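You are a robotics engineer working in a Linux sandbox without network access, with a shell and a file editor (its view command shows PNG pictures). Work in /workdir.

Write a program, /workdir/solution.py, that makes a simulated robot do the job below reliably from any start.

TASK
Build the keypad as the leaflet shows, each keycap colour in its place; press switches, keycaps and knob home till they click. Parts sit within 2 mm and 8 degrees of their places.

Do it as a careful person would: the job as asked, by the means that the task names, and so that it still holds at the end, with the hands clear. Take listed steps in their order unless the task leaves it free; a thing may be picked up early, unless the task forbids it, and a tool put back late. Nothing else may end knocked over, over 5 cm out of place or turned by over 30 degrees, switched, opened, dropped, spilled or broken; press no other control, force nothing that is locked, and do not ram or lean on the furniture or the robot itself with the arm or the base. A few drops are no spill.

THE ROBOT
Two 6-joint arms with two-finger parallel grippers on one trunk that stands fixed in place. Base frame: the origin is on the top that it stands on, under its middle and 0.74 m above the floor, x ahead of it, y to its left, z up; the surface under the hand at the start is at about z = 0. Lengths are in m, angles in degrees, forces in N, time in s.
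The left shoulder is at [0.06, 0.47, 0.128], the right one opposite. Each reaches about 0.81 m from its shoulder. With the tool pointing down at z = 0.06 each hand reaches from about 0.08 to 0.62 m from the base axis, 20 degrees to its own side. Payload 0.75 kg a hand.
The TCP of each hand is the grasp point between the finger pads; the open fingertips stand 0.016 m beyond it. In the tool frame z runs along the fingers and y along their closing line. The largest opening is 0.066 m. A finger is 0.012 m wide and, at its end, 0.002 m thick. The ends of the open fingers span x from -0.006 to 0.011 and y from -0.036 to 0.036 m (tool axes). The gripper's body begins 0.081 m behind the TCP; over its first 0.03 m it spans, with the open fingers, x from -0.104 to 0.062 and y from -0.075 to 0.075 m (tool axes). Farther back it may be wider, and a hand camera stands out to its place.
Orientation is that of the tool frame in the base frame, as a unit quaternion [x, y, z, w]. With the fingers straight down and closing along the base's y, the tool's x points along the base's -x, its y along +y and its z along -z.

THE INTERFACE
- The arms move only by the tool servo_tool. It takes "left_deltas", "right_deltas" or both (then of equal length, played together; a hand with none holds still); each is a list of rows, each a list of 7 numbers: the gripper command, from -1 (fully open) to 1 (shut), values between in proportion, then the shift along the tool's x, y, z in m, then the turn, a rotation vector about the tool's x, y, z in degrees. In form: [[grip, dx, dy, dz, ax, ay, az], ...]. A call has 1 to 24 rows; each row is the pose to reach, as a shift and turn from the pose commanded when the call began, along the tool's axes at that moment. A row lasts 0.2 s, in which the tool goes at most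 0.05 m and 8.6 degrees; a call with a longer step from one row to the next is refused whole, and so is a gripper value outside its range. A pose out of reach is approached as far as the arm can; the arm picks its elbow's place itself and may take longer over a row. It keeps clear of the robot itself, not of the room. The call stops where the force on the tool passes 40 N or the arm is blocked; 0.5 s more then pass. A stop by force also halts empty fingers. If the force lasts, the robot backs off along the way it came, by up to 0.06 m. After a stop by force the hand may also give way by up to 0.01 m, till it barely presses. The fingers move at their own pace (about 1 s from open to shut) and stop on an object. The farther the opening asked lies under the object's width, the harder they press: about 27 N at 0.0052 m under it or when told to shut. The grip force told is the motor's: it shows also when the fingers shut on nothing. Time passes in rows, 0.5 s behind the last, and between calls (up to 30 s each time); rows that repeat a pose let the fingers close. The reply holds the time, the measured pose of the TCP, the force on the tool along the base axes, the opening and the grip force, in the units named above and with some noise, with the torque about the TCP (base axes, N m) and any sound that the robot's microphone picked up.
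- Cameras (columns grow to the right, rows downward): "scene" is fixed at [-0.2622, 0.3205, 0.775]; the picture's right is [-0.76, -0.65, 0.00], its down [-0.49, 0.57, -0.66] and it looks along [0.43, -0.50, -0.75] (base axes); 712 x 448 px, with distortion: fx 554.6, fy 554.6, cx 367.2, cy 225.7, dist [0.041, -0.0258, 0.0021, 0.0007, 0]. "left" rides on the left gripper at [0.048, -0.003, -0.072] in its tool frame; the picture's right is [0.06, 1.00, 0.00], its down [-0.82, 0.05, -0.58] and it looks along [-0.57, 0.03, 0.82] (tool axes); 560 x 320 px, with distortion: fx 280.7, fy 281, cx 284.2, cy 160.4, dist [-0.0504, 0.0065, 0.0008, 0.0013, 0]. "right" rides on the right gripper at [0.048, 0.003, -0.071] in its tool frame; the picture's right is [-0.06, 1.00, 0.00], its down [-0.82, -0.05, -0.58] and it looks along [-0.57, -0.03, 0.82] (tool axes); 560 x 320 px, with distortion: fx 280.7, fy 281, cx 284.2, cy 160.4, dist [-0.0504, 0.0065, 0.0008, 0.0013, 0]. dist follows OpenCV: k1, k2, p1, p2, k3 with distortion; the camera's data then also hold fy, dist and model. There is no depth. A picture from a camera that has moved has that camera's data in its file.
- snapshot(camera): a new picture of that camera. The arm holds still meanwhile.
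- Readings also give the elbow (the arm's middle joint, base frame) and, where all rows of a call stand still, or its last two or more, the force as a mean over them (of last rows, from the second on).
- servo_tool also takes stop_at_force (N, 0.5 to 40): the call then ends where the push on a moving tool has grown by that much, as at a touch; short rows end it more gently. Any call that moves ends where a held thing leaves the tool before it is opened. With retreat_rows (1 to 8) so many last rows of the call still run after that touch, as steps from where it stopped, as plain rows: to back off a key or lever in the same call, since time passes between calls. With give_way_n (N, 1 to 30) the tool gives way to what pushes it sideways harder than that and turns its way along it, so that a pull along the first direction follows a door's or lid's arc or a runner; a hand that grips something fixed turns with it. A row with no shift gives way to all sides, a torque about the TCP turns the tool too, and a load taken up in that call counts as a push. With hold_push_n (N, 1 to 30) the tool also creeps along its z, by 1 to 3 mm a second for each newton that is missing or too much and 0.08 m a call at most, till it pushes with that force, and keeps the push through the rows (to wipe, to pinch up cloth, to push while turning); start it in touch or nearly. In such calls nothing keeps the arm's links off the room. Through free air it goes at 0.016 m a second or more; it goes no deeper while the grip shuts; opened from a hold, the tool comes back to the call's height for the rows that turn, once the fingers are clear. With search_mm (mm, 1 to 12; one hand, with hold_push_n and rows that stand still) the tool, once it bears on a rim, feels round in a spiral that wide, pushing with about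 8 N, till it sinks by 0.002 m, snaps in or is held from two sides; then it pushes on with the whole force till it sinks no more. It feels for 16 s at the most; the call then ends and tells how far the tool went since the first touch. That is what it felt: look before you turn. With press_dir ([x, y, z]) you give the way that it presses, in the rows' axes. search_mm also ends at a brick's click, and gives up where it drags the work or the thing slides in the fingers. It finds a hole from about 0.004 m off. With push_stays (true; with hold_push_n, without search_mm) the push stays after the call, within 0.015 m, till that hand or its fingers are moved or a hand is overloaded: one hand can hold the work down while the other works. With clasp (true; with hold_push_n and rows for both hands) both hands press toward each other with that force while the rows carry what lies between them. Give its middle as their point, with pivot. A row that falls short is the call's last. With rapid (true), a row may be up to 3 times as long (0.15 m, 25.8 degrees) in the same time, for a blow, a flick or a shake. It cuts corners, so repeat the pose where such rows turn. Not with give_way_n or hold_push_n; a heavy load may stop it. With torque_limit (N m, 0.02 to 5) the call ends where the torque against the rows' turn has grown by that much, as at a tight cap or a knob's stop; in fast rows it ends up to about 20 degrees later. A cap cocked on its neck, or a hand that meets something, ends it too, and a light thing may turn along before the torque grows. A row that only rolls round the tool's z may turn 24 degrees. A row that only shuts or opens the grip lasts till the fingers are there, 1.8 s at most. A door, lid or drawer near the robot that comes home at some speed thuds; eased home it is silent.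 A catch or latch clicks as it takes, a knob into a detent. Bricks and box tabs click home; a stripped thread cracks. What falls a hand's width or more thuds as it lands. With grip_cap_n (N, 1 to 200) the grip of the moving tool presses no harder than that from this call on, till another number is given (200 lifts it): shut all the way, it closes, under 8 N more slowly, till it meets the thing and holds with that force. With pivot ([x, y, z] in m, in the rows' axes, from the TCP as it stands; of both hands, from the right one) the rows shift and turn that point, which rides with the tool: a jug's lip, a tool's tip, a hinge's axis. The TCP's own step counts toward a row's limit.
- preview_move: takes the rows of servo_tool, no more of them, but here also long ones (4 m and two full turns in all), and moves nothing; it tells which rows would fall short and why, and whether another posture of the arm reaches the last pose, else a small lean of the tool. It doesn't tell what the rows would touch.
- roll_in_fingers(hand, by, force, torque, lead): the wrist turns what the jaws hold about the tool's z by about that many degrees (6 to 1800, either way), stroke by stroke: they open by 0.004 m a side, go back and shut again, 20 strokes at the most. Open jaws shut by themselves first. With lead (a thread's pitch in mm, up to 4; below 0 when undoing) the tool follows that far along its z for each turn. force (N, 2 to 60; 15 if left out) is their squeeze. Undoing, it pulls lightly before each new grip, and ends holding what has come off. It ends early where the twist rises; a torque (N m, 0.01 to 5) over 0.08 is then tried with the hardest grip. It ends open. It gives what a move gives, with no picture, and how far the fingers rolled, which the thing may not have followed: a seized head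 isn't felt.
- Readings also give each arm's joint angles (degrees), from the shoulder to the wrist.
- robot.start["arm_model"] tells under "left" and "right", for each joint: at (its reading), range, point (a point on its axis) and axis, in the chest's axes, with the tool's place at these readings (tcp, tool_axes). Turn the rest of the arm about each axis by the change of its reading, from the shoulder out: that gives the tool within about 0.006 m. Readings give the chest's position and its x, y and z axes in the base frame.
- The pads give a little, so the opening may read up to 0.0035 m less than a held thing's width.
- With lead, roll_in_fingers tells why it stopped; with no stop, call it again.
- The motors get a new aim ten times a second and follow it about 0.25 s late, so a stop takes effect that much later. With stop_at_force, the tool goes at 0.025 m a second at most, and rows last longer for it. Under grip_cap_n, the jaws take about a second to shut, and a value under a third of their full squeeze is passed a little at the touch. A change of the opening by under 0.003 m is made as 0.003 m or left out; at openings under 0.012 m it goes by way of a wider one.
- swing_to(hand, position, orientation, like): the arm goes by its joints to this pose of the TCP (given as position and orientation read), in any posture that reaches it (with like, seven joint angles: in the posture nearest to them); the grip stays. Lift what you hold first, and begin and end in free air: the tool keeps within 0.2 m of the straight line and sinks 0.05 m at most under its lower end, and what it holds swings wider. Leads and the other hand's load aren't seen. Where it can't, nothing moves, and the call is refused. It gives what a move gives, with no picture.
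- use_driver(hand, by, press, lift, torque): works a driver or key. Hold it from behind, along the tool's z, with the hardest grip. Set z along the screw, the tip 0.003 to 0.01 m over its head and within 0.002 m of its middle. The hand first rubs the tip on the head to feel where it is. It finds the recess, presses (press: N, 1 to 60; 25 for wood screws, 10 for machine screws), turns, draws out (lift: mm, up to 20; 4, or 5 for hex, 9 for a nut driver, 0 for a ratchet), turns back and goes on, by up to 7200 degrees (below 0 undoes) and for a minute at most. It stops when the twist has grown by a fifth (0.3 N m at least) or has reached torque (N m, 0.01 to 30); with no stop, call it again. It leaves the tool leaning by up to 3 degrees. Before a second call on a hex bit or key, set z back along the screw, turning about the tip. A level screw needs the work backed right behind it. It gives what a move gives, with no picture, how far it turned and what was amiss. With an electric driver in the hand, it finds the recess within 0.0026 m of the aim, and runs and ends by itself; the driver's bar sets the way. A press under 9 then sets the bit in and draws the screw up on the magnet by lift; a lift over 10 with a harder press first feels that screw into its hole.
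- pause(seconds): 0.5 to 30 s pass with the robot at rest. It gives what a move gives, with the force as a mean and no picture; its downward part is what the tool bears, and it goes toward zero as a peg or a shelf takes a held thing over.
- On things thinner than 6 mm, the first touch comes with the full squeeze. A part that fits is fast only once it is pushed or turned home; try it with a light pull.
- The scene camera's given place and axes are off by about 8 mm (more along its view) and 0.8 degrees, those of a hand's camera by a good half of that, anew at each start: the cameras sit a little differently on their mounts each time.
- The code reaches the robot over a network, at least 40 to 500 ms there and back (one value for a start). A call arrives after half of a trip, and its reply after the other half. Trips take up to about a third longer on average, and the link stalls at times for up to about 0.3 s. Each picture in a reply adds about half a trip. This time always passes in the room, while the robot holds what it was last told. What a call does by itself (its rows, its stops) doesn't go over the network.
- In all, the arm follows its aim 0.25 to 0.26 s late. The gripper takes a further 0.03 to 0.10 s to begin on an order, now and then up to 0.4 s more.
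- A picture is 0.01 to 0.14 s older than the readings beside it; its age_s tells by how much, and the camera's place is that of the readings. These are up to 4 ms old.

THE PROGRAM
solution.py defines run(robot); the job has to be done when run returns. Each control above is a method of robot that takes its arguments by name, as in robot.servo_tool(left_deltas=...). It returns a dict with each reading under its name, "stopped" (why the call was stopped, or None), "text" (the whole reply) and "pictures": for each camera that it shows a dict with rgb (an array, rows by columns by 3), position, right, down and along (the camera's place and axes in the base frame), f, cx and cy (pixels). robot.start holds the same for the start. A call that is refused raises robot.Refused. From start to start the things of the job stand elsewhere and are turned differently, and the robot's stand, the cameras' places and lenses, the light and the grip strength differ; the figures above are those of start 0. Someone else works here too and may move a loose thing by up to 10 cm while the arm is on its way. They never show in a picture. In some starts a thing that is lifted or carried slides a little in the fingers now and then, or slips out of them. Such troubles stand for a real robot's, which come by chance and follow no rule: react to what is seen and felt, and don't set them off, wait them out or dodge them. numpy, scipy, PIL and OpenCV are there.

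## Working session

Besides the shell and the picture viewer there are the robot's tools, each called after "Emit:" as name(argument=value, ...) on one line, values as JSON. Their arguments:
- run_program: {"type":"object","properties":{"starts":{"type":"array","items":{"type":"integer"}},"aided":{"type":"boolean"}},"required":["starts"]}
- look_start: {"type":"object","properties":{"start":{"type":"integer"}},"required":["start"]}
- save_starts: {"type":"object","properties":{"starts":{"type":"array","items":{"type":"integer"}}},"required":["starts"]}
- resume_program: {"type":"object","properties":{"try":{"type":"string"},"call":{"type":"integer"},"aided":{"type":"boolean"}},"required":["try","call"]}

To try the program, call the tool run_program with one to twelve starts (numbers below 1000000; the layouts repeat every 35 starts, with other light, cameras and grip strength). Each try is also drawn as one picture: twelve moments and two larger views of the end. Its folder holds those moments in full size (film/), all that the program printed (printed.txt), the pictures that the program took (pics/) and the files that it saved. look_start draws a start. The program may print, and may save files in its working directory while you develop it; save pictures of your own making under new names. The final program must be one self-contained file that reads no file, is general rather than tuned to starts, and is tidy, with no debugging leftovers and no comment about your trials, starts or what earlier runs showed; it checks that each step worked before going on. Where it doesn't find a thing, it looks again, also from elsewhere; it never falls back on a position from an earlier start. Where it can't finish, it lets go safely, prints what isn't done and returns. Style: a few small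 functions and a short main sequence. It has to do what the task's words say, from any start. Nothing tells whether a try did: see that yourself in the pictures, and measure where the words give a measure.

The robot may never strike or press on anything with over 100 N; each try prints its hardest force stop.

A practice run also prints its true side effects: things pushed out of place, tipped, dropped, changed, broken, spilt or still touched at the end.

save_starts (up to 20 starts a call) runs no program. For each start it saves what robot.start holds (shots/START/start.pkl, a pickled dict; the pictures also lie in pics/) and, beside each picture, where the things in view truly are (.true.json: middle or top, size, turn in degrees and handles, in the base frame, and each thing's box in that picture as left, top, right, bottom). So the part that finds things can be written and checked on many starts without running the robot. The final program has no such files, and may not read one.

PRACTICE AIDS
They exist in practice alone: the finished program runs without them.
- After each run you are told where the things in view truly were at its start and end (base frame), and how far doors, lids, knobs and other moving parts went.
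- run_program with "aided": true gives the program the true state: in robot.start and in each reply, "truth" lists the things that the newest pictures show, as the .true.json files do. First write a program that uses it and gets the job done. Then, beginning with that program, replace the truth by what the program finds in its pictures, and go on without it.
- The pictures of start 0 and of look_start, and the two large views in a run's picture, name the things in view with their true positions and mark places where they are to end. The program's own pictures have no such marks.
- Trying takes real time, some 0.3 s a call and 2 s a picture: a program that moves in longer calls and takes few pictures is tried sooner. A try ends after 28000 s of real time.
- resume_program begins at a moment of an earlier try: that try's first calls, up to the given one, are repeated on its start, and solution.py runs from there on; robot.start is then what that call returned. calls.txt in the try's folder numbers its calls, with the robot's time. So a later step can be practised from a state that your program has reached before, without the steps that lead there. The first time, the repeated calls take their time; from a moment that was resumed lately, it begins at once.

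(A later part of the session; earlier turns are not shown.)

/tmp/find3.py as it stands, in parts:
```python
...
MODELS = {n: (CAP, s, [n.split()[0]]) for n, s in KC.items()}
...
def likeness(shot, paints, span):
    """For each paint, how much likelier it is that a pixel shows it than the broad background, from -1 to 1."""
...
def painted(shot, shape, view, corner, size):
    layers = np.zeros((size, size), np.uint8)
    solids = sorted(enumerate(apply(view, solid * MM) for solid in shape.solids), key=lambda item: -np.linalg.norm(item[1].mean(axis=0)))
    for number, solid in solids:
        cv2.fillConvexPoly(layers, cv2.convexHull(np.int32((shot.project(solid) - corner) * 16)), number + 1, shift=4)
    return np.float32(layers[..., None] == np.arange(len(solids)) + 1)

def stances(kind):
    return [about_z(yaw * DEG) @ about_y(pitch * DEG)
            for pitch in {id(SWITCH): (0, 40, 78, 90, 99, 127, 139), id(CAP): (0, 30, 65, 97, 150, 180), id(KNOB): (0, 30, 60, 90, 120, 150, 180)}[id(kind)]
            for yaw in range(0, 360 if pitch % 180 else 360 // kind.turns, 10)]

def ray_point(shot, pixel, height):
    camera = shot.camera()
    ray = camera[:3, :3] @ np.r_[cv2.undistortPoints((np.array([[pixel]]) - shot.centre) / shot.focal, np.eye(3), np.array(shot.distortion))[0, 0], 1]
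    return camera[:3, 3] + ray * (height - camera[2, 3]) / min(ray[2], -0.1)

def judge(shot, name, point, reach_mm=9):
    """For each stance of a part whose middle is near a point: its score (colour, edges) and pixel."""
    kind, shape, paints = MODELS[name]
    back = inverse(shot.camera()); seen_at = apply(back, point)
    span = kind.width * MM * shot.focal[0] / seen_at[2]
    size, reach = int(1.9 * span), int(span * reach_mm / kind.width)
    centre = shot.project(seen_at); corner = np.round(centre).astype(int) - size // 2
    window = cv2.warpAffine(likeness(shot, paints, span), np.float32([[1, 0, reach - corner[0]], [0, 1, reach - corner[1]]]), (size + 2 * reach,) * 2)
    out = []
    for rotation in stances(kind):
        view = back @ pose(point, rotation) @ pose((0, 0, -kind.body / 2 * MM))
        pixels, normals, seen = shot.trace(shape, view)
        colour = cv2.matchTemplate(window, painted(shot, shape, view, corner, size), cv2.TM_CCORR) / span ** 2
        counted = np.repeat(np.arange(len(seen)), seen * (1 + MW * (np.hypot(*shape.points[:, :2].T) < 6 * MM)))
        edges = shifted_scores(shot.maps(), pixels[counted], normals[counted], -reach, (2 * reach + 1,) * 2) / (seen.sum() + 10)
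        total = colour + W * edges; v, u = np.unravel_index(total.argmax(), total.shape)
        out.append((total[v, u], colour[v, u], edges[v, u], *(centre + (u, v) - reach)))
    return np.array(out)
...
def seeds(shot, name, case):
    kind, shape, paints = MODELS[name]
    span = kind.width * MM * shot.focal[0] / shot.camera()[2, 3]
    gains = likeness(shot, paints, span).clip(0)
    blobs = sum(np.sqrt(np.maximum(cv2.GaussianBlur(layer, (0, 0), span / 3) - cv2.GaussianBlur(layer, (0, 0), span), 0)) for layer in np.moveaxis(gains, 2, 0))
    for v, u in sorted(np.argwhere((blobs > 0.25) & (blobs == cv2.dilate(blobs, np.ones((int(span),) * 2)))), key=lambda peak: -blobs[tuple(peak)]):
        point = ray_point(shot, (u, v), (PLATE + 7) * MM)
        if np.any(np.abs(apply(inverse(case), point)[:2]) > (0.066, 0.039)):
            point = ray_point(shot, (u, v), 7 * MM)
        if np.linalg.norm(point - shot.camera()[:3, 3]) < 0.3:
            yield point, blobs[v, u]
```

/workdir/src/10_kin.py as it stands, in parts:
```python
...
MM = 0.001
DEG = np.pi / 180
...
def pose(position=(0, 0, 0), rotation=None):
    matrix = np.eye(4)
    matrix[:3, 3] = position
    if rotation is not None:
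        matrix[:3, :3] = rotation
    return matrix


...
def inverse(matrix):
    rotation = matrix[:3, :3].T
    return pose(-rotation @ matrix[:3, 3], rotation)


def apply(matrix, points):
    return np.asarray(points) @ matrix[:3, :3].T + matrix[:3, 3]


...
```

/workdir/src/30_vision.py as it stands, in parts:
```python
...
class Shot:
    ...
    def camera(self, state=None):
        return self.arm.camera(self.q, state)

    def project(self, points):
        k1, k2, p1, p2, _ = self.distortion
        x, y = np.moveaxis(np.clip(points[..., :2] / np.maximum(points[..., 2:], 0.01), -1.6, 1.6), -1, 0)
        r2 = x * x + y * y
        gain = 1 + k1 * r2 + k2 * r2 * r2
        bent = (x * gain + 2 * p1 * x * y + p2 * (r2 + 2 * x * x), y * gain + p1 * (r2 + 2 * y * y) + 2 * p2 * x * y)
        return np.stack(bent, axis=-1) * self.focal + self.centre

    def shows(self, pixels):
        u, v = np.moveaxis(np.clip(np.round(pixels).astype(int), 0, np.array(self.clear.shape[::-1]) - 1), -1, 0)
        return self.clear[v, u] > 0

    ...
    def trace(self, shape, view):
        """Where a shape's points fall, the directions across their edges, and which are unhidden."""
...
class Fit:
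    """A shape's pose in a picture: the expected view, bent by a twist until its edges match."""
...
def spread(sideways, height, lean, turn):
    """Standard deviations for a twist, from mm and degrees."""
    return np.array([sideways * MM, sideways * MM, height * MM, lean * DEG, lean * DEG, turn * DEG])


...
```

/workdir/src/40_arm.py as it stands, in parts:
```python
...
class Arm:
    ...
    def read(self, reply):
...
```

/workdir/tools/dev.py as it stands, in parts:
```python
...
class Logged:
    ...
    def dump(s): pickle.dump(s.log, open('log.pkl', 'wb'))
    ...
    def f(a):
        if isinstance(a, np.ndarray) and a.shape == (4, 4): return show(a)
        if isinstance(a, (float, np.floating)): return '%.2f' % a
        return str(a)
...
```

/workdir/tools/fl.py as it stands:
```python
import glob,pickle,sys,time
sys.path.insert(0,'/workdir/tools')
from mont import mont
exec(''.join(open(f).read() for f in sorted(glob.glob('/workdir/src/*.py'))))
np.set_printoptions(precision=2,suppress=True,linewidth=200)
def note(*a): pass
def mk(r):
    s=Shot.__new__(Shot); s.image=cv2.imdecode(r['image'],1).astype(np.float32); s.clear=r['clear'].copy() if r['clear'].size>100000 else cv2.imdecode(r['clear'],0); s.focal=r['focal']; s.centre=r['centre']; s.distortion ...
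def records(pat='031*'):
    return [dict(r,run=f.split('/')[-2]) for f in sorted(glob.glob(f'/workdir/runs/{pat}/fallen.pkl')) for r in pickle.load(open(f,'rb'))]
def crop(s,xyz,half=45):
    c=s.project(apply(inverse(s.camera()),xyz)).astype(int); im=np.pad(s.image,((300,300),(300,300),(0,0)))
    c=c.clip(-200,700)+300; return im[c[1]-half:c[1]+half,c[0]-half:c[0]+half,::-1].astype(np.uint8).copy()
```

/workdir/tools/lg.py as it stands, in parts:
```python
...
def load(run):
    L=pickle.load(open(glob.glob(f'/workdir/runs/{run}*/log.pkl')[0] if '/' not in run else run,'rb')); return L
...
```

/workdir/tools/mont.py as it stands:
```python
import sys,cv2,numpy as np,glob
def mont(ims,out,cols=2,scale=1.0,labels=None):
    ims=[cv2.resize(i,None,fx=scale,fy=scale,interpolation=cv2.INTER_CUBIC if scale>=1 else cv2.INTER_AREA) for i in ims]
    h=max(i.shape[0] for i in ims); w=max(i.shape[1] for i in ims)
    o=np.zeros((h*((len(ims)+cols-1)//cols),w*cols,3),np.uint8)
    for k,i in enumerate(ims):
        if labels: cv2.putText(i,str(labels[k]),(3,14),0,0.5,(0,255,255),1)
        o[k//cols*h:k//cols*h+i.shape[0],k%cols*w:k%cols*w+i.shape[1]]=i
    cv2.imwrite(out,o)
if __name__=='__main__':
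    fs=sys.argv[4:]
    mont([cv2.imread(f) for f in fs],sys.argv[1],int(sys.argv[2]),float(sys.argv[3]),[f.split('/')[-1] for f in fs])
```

View /workdir/out/m.png

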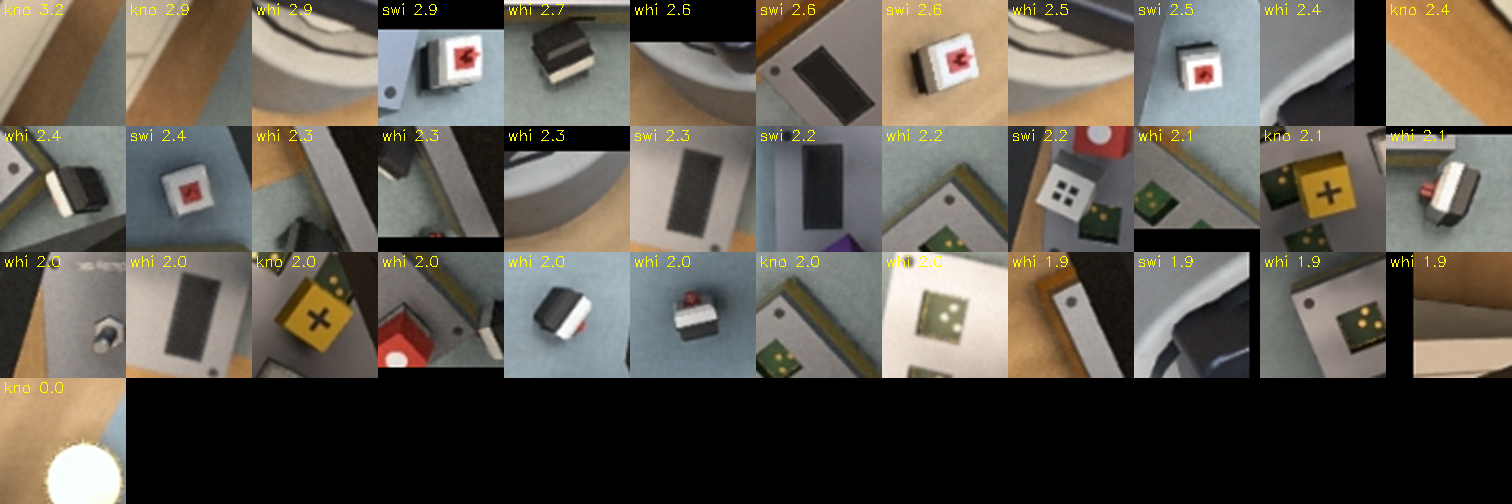

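```bash
cd /workdir && python - <<'EOF'
s=open('/tmp/find3.py').read()
s=s.replace('''    return np.float32(layers[..., None] == np.arange(len(solids)) + 1)''','''    layers[(layers == 0) & (cv2.dilate(layers, np.ones((size // 4 | 1,) * 2)) > 0)] = len(solids) + 1
    return np.float32(layers[..., None] == np.arange(len(solids) + 1) + 1)''')
s=s.replace('''    window = cv2.warpAffine(likeness(shot, paints, span),''','''    gains = likeness(shot, paints, span)
    window = cv2.warpAffine(np.dstack([gains, -RW * gains.max(axis=2).clip(0)]),''').replace('W = 4\n','W = 4; RW=float(os.environ.get("RW",1))\n').replace('int(1.9 * span)','int(2.2 * span)').replace('size // 4 | 1','size // 5 | 1')
s=s.replace('''    ray = camera[:3, :3] @ np.r_[cv2.undistortPoints((np.array([[pixel]]) - shot.centre) / shot.focal, np.eye(3), np.array(shot.distortion))[0, 0], 1]
    return camera[:3, 3] + ray * (height - camera[2, 3]) / min(ray[2], -0.1)''','''    plain = cv2.undistortPoints((np.reshape(pixel, (-1, 1, 2)) - shot.centre) / shot.focal, np.eye(3), np.array(shot.distortion))[:, 0]
    rays = np.c_[plain, np.ones(len(plain))] @ camera[:3, :3].T
    return np.squeeze(camera[:3, 3] + rays * ((height - camera[2, 3]) / np.minimum(rays[:, 2], -0.1))[:, None])''')
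s+='''
def identify(shots, name, point):
    kind, shape, _ = MODELS[name]; Rs = np.array(stances(kind)); middle = np.array([0, 0, kind.body / 2])
    heights = point[2] - 7 * MM - (Rs[:, 2] @ (np.vstack(shape.solids) - middle).T).min(axis=1) * MM
    J = [judge(shot, name, point) for shot in shots]
    points = np.array([ray_point(shot, j[:, 3:], heights) for shot, j in zip(shots, J)])
    scatter = np.linalg.norm(points - points.mean(axis=0), axis=2).mean(axis=0) / MM
    total = np.mean([j[:, 0] for j in J], axis=0) - 0.3 * np.maximum(scatter - 1, 0); b = total.argmax()
    P = pose(points[:, b].mean(axis=0), Rs[b]) @ pose(-middle * MM)
    fits = [Fit(s, shape, inverse(s.camera()) @ P, np.diag(spread(1.5, 1.5, 5, 5) ** 2), np.zeros(6)) for s in shots]
    share = [f.matched / max(1, (lambda p, n, seen: (seen & s.shows(p)).sum())(*s.trace(shape, f.view))) for f, s in zip(fits, shots)]
    return total[b], P, np.mean([j[b, 1:3] for j in J], axis=0), scatter[b], np.mean(share)
'''
open('/tmp/find3.py','w').write(s)
EOF
cat > /tmp/t6.py <<'EOF'
exec(open('/workdir/tools/fl.py').read())
from scipy.ndimage import gaussian_filter
exec(open('/tmp/find3.py').read())
NAME=lambda n: 'switch' if 'switch' in n else 'knob' if 'knob' in n else n
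out=[]; tilt=lambda P: round(np.arccos(P[2,2].clip(-1,1))/DEG)
for run in sys.argv[1:]:
  RR=[r for r in records(run) if r['what']]; T=[r['what'] for r in RR][::2]
  for pair in zip(RR[::2],RR[1::2]):
    S=[mk(r) for r in pair]; r=pair[0]
    for name in ('switch','knob','white keycap','yellow keycap')+((NAME(r['what']['name']),) if NAME(r['what']['name'])[:3] in 'red gre blu pur' else ()):
        n=0
        for p,b in seeds(S[1],name,r['case']):
            d=lambda t: np.linalg.norm(p[:2]-t['centre'][:2]); near=min(T,key=d)
            if not all(s.shows(s.project(apply(inverse(s.camera()),p+[[0,0,0],[.012,0,0],[-.012,0,0],[0,.012,0],[0,-.012,0]]))).all() for s in S): continue
            if any(d(t)<.016 and t['centre'][2] in(.021,.03) for t in T): continue
            n+=1
            if n>3: break
            sc,P,parts,scat,share=identify(S,name,p); d=lambda t: np.linalg.norm(P[:2,3]-t['centre'][:2]); near=min(T,key=d)
            out.append((name,NAME(near['name']) if d(near)<.025 else '',near['tilt'],tilt(P),sc,parts,scat,share,crop(S[1],p,35)))
pickle.dump(out,open('/tmp/pairs_%s.pkl'%sys.argv[1],'wb'))
EOF
cat > /tmp/t7.py <<'EOF'
exec(open('/workdir/tools/fl.py').read())
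O=sum((pickle.load(open(f,'rb')) for f in glob.glob('/tmp/pairs_*.pkl')),[])
for nm in ('switch','knob','white','red','yellow','green','blue','purple'):
    o=[x for x in O if x[0].startswith(nm)]; f=lambda x:'%.1f(c%.1f s%.2f %d/%d)'%(x[4],x[5][0],x[7],x[3],x[2])
    print(nm,'TRUE',sum(x[0]==x[1] for x in o),*[f(x) for x in sorted(o,key=lambda x:x[4]) if x[0]==x[1]][:12]); print('    false',sum(x[0]!=x[1] for x in o),*[x[1][:3]+f(x) for x in sorted(o,key=lambda x:-x[4]) if x[0]!=x[1]][:7])
F=sorted([x for x in O if x[0]!=x[1]],key=lambda x:-x[4])[:12]+sorted([x for x in O if x[0]==x[1]],key=lambda x:x[4])[:12]
mont([x[-1] for x in F],'/workdir/out/m.png',12,1.8,['%s %.1f'%(x[0][:3],x[4]) for x in F])
EOF
(OMP_NUM_THREADS=1 python /tmp/t6.py 031_start1 031_start4 & OMP_NUM_THREADS=1 python /tmp/t6.py 031_start10 031_start24; wait); python /tmp/t7.py
```

```text
switch TRUE 25 0.2(c-0.6 s0.37 78/0) 0.6(c-0.3 s0.61 0/0) 1.0(c-0.1 s0.65 127/139) 1.4(c-0.1 s0.81 78/78) 1.5(c0.2 s0.72 99/99) 1.8(c0.4 s0.78 99/99) 1.8(c0.5 s0.79 139/139) 1.9(c0.6 s0.83 139/139) 1.9(c0.3 s0.86 99/99) 2.0(c-0.3 s0.72 0/0) 2.0(c0.7 s0.74 99/99) 2.0(c-0.1 s0.74 0/0)
    false 73 whi1.9(c0.4 s0.59 0/0) whi1.7(c0.3 s0.64 0/0) whi1.6(c0.2 s0.60 0/0) whi1.2(c0.0 s0.51 0/0) blu1.0(c-1.0 s0.62 0/0) 1.0(c-0.0 s0.45 139/0) 0.9(c0.4 s0.38 127/0)
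knob TRUE 8 1.4(c-0.1 s0.72 0/0) 1.4(c-0.1 s0.78 0/0) 2.3(c0.7 s0.65 0/0) 2.4(c0.6 s0.85 150/153) 2.5(c0.8 s0.67 0/0) 2.7(c-0.0 s0.96 180/180) 2.8(c0.6 s0.87 150/153) 3.6(c0.8 s0.95 180/180)
    false 23 yel1.5(c0.1 s0.45 120/0) yel1.5(c0.2 s0.59 90/0) yel1.4(c0.0 s0.35 90/0) 1.3(c0.0 s0.46 60/180) yel1.2(c-0.0 s0.40 90/0) yel1.2(c0.2 s0.69 90/0) yel1.2(c-0.0 s0.44 120/0)
white TRUE 8 1.4(c-0.3 s0.61 150/180) 1.9(c0.0 s0.94 180/180) 2.3(c0.2 s0.92 180/180) 2.9(c0.5 s0.95 0/0) 3.0(c0.3 s0.97 0/0) 3.1(c0.9 s0.89 0/0) 3.1(c0.5 s0.91 0/0) 3.2(c0.8 s0.84 0/0)
    false 47 swi1.7(c0.3 s0.74 0/0) swi1.6(c0.1 s0.79 97/90) swi1.5(c0.3 s0.76 97/99) swi1.5(c-0.2 s0.48 97/0) swi1.4(c-0.1 s0.53 97/0) swi1.4(c-0.1 s0.67 65/0) swi1.4(c-0.0 s0.48 97/0)
red TRUE 0
    false 0
yellow TRUE 14 2.1(c0.3 s0.96 0/0) 2.4(c0.4 s0.94 0/0) 2.5(c0.8 s0.97 0/0) 2.8(c0.7 s0.92 0/0) 2.8(c0.7 s0.93 97/97) 2.9(c1.0 s0.95 0/0) 2.9(c0.9 s0.88 0/0) 2.9(c0.8 s0.91 0/0) 2.9(c0.8 s0.96 0/0) 3.0(c0.7 s0.94 0/0) 3.1(c0.7 s0.94 0/0) 3.1(c0.7 s0.94 0/0)
    false 14 kno1.2(c0.6 s0.18 180/180) kno1.0(c0.1 s0.35 97/0) kno0.8(c0.3 s0.24 150/153) kno0.8(c0.0 s0.32 97/0) kno0.8(c0.4 s0.22 180/153) 0.8(c-0.6 s0.85 65/0) kno0.7(c-0.1 s0.40 97/0)
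green TRUE 4 2.6(c0.6 s1.02 0/0) 2.7(c0.6 s0.90 0/0) 2.8(c0.6 s0.94 0/0) 2.8(c1.0 s0.95 180/180)
    false 0
blue TRUE 4 2.6(c0.9 s0.85 180/180) 2.9(c0.6 s0.98 0/0) 2.9(c1.0 s0.94 180/180) 3.2(c0.7 s0.96 0/0)
    false 0
purple TRUE 4 2.1(c0.6 s1.04 0/0) 2.2(c0.6 s0.90 0/0) 2.4(c0.7 s0.93 0/0) 2.5(c0.6 s0.84 0/0)
    false 0
```

View /workdir/out/m.png

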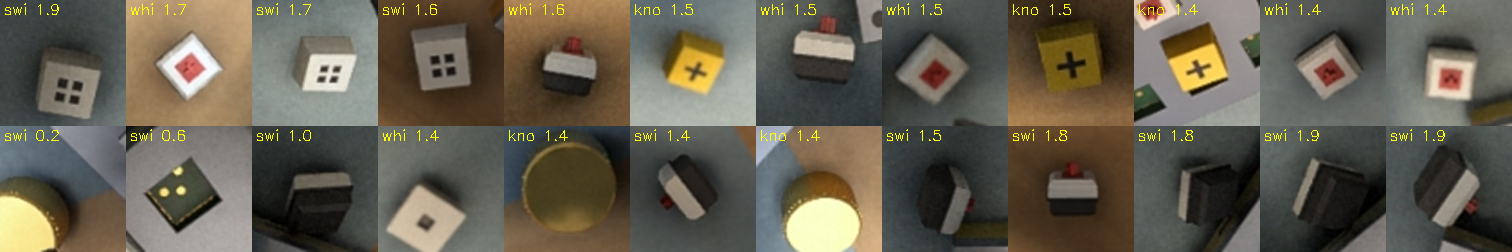

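```bash
cd /workdir && wc -l src/* && cat tools/build.sh && cat src/10_kin.py src/20_shapes.py
```

```text
  113 src/10_kin.py
  126 src/20_shapes.py
  267 src/30_vision.py
  232 src/40_arm.py
  129 src/50_room.py
  129 src/55_finding.py
  212 src/60_bench.py
  329 src/70_job.py
 1537 total
#!/bin/bash
# usage: build.sh [dev tail]
cd /workdir
if [ -z "$1" ]; then cat src/*.py > solution.py; else cat src/*.py tools/dev.py "$@" > solution.py; fi
python -c "import ast;ast.parse(open('solution.py').read())" && wc -l solution.py
import re
from collections import namedtuple
from contextlib import suppress

import cv2
import numpy as np
from scipy.spatial import ConvexHull
from scipy.spatial.transform import Rotation

MM = 0.001
DEG = np.pi / 180


# ---------------------------------------------------------------- poses

def pose(position=(0, 0, 0), rotation=None):
    matrix = np.eye(4)
    matrix[:3, 3] = position
    if rotation is not None:
        matrix[:3, :3] = rotation
    return matrix


def about_y(angle):
    c, s = np.cos(angle), np.sin(angle)
    return np.array([[c, 0, s], [0, 1, 0], [-s, 0, c]])


def about_z(angle):
    c, s = np.cos(angle), np.sin(angle)
    return np.array([[c, -s, 0], [s, c, 0], [0, 0, 1]])


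def flat(x, y, yaw, z=0.0):
    """The pose of something that stands level."""
    return pose((x, y, z), about_z(yaw))


def from_twist(twist):
    return pose(twist[:3], cv2.Rodrigues(np.array(twist[3:], float))[0])


def to_twist(matrix):
    return np.r_[matrix[:3, 3], Rotation.from_matrix(matrix[:3, :3]).as_rotvec()]


def inverse(matrix):
    rotation = matrix[:3, :3].T
    return pose(-rotation @ matrix[:3, 3], rotation)


def apply(matrix, points):
    return np.asarray(points) @ matrix[:3, :3].T + matrix[:3, 3]


def raised(matrix, height):
    return pose((0, 0, height)) @ matrix


def heading(matrix):
    return np.arctan2(matrix[1, 0], matrix[0, 0])


def distance_between(first, second):
    return np.linalg.norm(first[:2, 3] - second[:2, 3])


def pointing_down(position, yaw, tilt=0.0):
    """A tool pose whose camera faces along yaw; tilt swings the fingers that way too."""
    return pose(position, about_z(yaw) @ about_y(np.pi - tilt))


# ---------------------------------------------------------------- kinematics

UPPER_ARM = np.array([0.05955, 0.0, 0.3])
FOREARM = 0.3
WRIST_TO_TCP = 0.1998


def forward(shoulder, q):
    """The tool's pose at the joint angles q; all roll joints count anticlockwise."""
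    upper = about_z(q[0]) @ about_y(q[1])
    fore = upper @ about_y(q[2])
    tool = fore @ about_z(q[3]) @ about_y(q[4]) @ about_z(q[5])
    return pose(shoulder + upper @ UPPER_ARM + fore[:, 2] * FOREARM + tool[:, 2] * WRIST_TO_TCP, tool)


def backward(shoulder, tool):
    """The elbow-up joint angles for a tool pose; beyond reach, those of the arm stretched toward it."""
    wrist = tool[:3, 3] - tool[:3, 2] * WRIST_TO_TCP - shoulder
    upper = np.linalg.norm(UPPER_ARM)
    span = np.clip(np.linalg.norm(wrist), 0.01, upper + FOREARM - 0.1 * MM)
    lean = np.arctan2(np.hypot(*wrist[:2]), wrist[2])
    first = lean - np.arccos((upper ** 2 + span ** 2 - FOREARM ** 2) / (2 * upper * span))
    second = lean + np.arccos((FOREARM ** 2 + span ** 2 - upper ** 2) / (2 * FOREARM * span))
    swing, lift = np.arctan2(wrist[1], wrist[0]), first - np.arctan2(UPPER_ARM[0], UPPER_ARM[2])
    rest = (about_z(swing) @ about_y(second)).T @ tool[:3, :3]
    return np.array([swing, lift, second - lift, np.arctan2(rest[1, 2], rest[0, 2]),
                     np.arccos(np.clip(rest[2, 2], -1, 1)), np.arctan2(rest[2, 1], -rest[2, 0])])


def jacobian(shoulder, q):
    """The tool's twist, in its own axes, for a turn of each joint."""
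    back = inverse(forward(shoulder, q))
    return np.array([to_twist(back @ forward(shoulder, q + step)) for step in np.eye(6) * 1e-6]).T / 1e-6


def fused_joints(shoulder, q, tool):
    """The joint angles that agree best with both the rounded joint readings and the tool's reading."""
    weights = 0.033 * DEG / np.repeat([0.1 * MM, 0.06 * DEG], 3)
    slopes = jacobian(shoulder, q) * weights[:, None]
    miss = weights * to_twist(inverse(forward(shoulder, q)) @ tool)
    return q + np.linalg.solve(slopes.T @ slopes + np.eye(6), slopes.T @ miss)


# ---------------------------------------------------------------- shapes (sizes in mm)

def rectangle(width, depth, z, x=0.0, y=0.0):
    return np.array([[x + i * width / 2, y + j * depth / 2, z] for i, j in ((-1, -1), (1, -1), (1, 1), (-1, 1))])


def square(size, z, x=0.0, y=0.0):
    return rectangle(size, size, z, x, y)


def circle(diameter, z, x=0.0, y=0.0, corners=24):
    angles, radius = np.arange(corners) * 2 * np.pi / corners, diameter / 2 / np.cos(np.pi / corners)
    return np.c_[x + np.cos(angles) * radius, y + np.sin(angles) * radius, np.full(corners, z)]


def four_fold(corners, z):
    """The ring that repeats these corners at each quarter turn."""
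    return np.vstack([np.c_[corners, np.full(len(corners), z)] @ about_z(turn * np.pi / 2).T for turn in range(4)])


def outline(*rings):
    return [edge for ring in rings for edge in zip(ring, np.roll(ring, -1, axis=0))]


class Shape:
    """Edges, sampled as points with directions, and the convex solids that can hide them.

    Marks are edges that show whatever the light and the background are.
    """

    def __init__(self, edges, solids=(), marks=(), spacing=1.5):
        self.edges, self.solids = np.array([*marks, *edges], float), [np.array(solid, float) for solid in solids]
        starts, spans = self.edges[:, 0], self.edges[:, 1] - self.edges[:, 0]
        lengths = np.linalg.norm(spans, axis=1)
        counts = np.maximum(lengths // spacing - 1, 1).astype(int)
        self.edge_of = np.repeat(np.arange(len(counts)), counts)
        shares = np.concatenate([(np.arange(count) + 1) / (count + 1) for count in counts])
        self.points = (starts[self.edge_of] + spans[self.edge_of] * shares[:, None]) * MM
        self.marked = self.edge_of < (len(marks) or len(edges))
        self.along = (spans / lengths[:, None])[self.edge_of]
        self.faces = [np.unique(ConvexHull(solid * MM).equations.round(7), axis=0) for solid in self.solids]

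    def unhidden(self, eye):
        """Which points have a free line of sight to the eye."""
        free = np.ones(len(self.points), bool)
        for faces in self.faces:
            near = self.points @ faces[:, :3].T + faces[:, 3] + 0.05 * MM
            far = eye @ faces[:, :3].T + faces[:, 3]
            crossing = near / (near - far + 1e-12)
            enters = np.where(near > 0, np.where(far > 0, 2, crossing), 0).max(axis=1)
            leaves = np.where((near <= 0) & (far > 0), crossing, 1).min(axis=1)
            free &= enters >= leaves
        return free


def switch_shape():
    foot, skirt, waist, top = square(13.75, 0), square(14.85, 5.65), square(14.65, 9.3), square(12.3, 11)
    edges = outline(foot, skirt, waist, top) + list(zip(foot, square(13.75, 4.6))) + list(zip(skirt, waist))
    solids = [np.r_[foot, square(13.75, 5.65)], np.r_[skirt, waist, top], np.r_[square(3.5, 11), square(3.5, 15)]]
    return Shape(edges, solids, outline(square(6.83, 11.05)))


def cap_shape(legend=()):
    foot, top = square(17.6, 0), square(15.5, 10)
    return Shape(outline(foot, top) + list(zip(foot, top)), [np.r_[foot, top]], outline(*legend))


def knob_shape():
    foot, shoulder, top = circle(26.1, 0), circle(26, 15.2), circle(24.5, 16)
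    return Shape(outline(foot, shoulder), [np.r_[foot, shoulder, top]], outline(top))


PLATE = 18.0
SOCKETS = [(x, y) for y in (20, -20) for x in (-46, -21, 4)]
SHAFT = (42.25, -10.15)

# Heights over the part's foot: of its body, its top and the fingertips that grip it. Heights of that foot in the case: at the
# first touch (mouth), once it is safely in, and after the click. It goes in when it is lined up to within so many mm.
Kind = namedtuple("Kind", "shape width body top grip mouth entered home within turns")
SWITCH = Kind(switch_shape(), 15.6, body=11, top=15, grip=7.5, mouth=PLATE, entered=15.8, home=13.2, within=0.55, turns=4)
CAP = Kind(cap_shape(), 17.6, body=10, top=10, grip=3, mouth=28.2, entered=26.6, home=25, within=0.8, turns=4)
KNOB = Kind(knob_shape(), 26.1, body=16, top=16, grip=6, mouth=32, entered=27.5, home=21, within=0.7, turns=24)

# The keycaps in the order of the sockets, with the outlines of their legends.
KEYCAPS = {
    "red keycap": cap_shape([circle(7.4, 10, corners=12)]),
    "yellow keycap": cap_shape([four_fold([(4.15, -1), (4.15, 1), (1, 1)], 10)]),
    "green keycap": cap_shape([four_fold([(4.55, 0)], 10)]),
    "blue keycap": cap_shape([square(6.55, 10)]),
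    "white keycap": cap_shape([square(2.9, 10, x, y) for x in (-2.2, 2.2) for y in (-2.2, 2.2)]),
    "purple keycap": cap_shape([four_fold([(5.4, 0), (1.27, 1.27)], 10)]),
}

# The leaflet's steps: back row before front row, switches before keycaps, the knob last.
STEPS = [*(("switch", socket) for socket in SOCKETS), *zip(KEYCAPS, SOCKETS), ("knob", SHAFT)]


def in_case(xy, z, turn=0.0):
    return flat(xy[0] * MM, xy[1] * MM, turn, z * MM)


def case_shape(seated=()):
    """The case with parts on it, given as pairs of a shape and its offset."""
    top = rectangle(132, 78, PLATE)
    edges = outline(top, rectangle(32, 14, PLATE, 42.5, 22), *[square(14.35, PLATE, x, y) for x, y in SOCKETS])
    solids = [np.r_[circle(6, PLATE, *SHAFT, 8), circle(6, 32, *SHAFT, 8)], np.r_[top, rectangle(132, 78, 0)]]
    for shape, offset in seated:
        edges += list(shape.edges + offset)
        solids += [solid + offset for solid in shape.solids]
    return Shape(edges, solids, spacing=2.2)


# A finger as the hand's camera sees it, y counted outward from its pad: flank, two tip corners, inner edge.
FINGER = np.array([[14.03, 16.63, -15.87], [8.41, 0.09, 16.32], [-1.59, -0.15, 15.13], [-20.18, 5.06, -35.0]])
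TIPS = np.array([3.4, 0.0, 15.8]) * MM


def finger_outline(width, side):
    return (FINGER + (0, width / MM / 2, 0)) * (1, side, 1)


def fingers_shape(width):
    outlines = [finger_outline(width, side) for side in (-1, 1)]
    return Shape([edge for corners in outlines for edge in zip(corners, corners[1:])])
```

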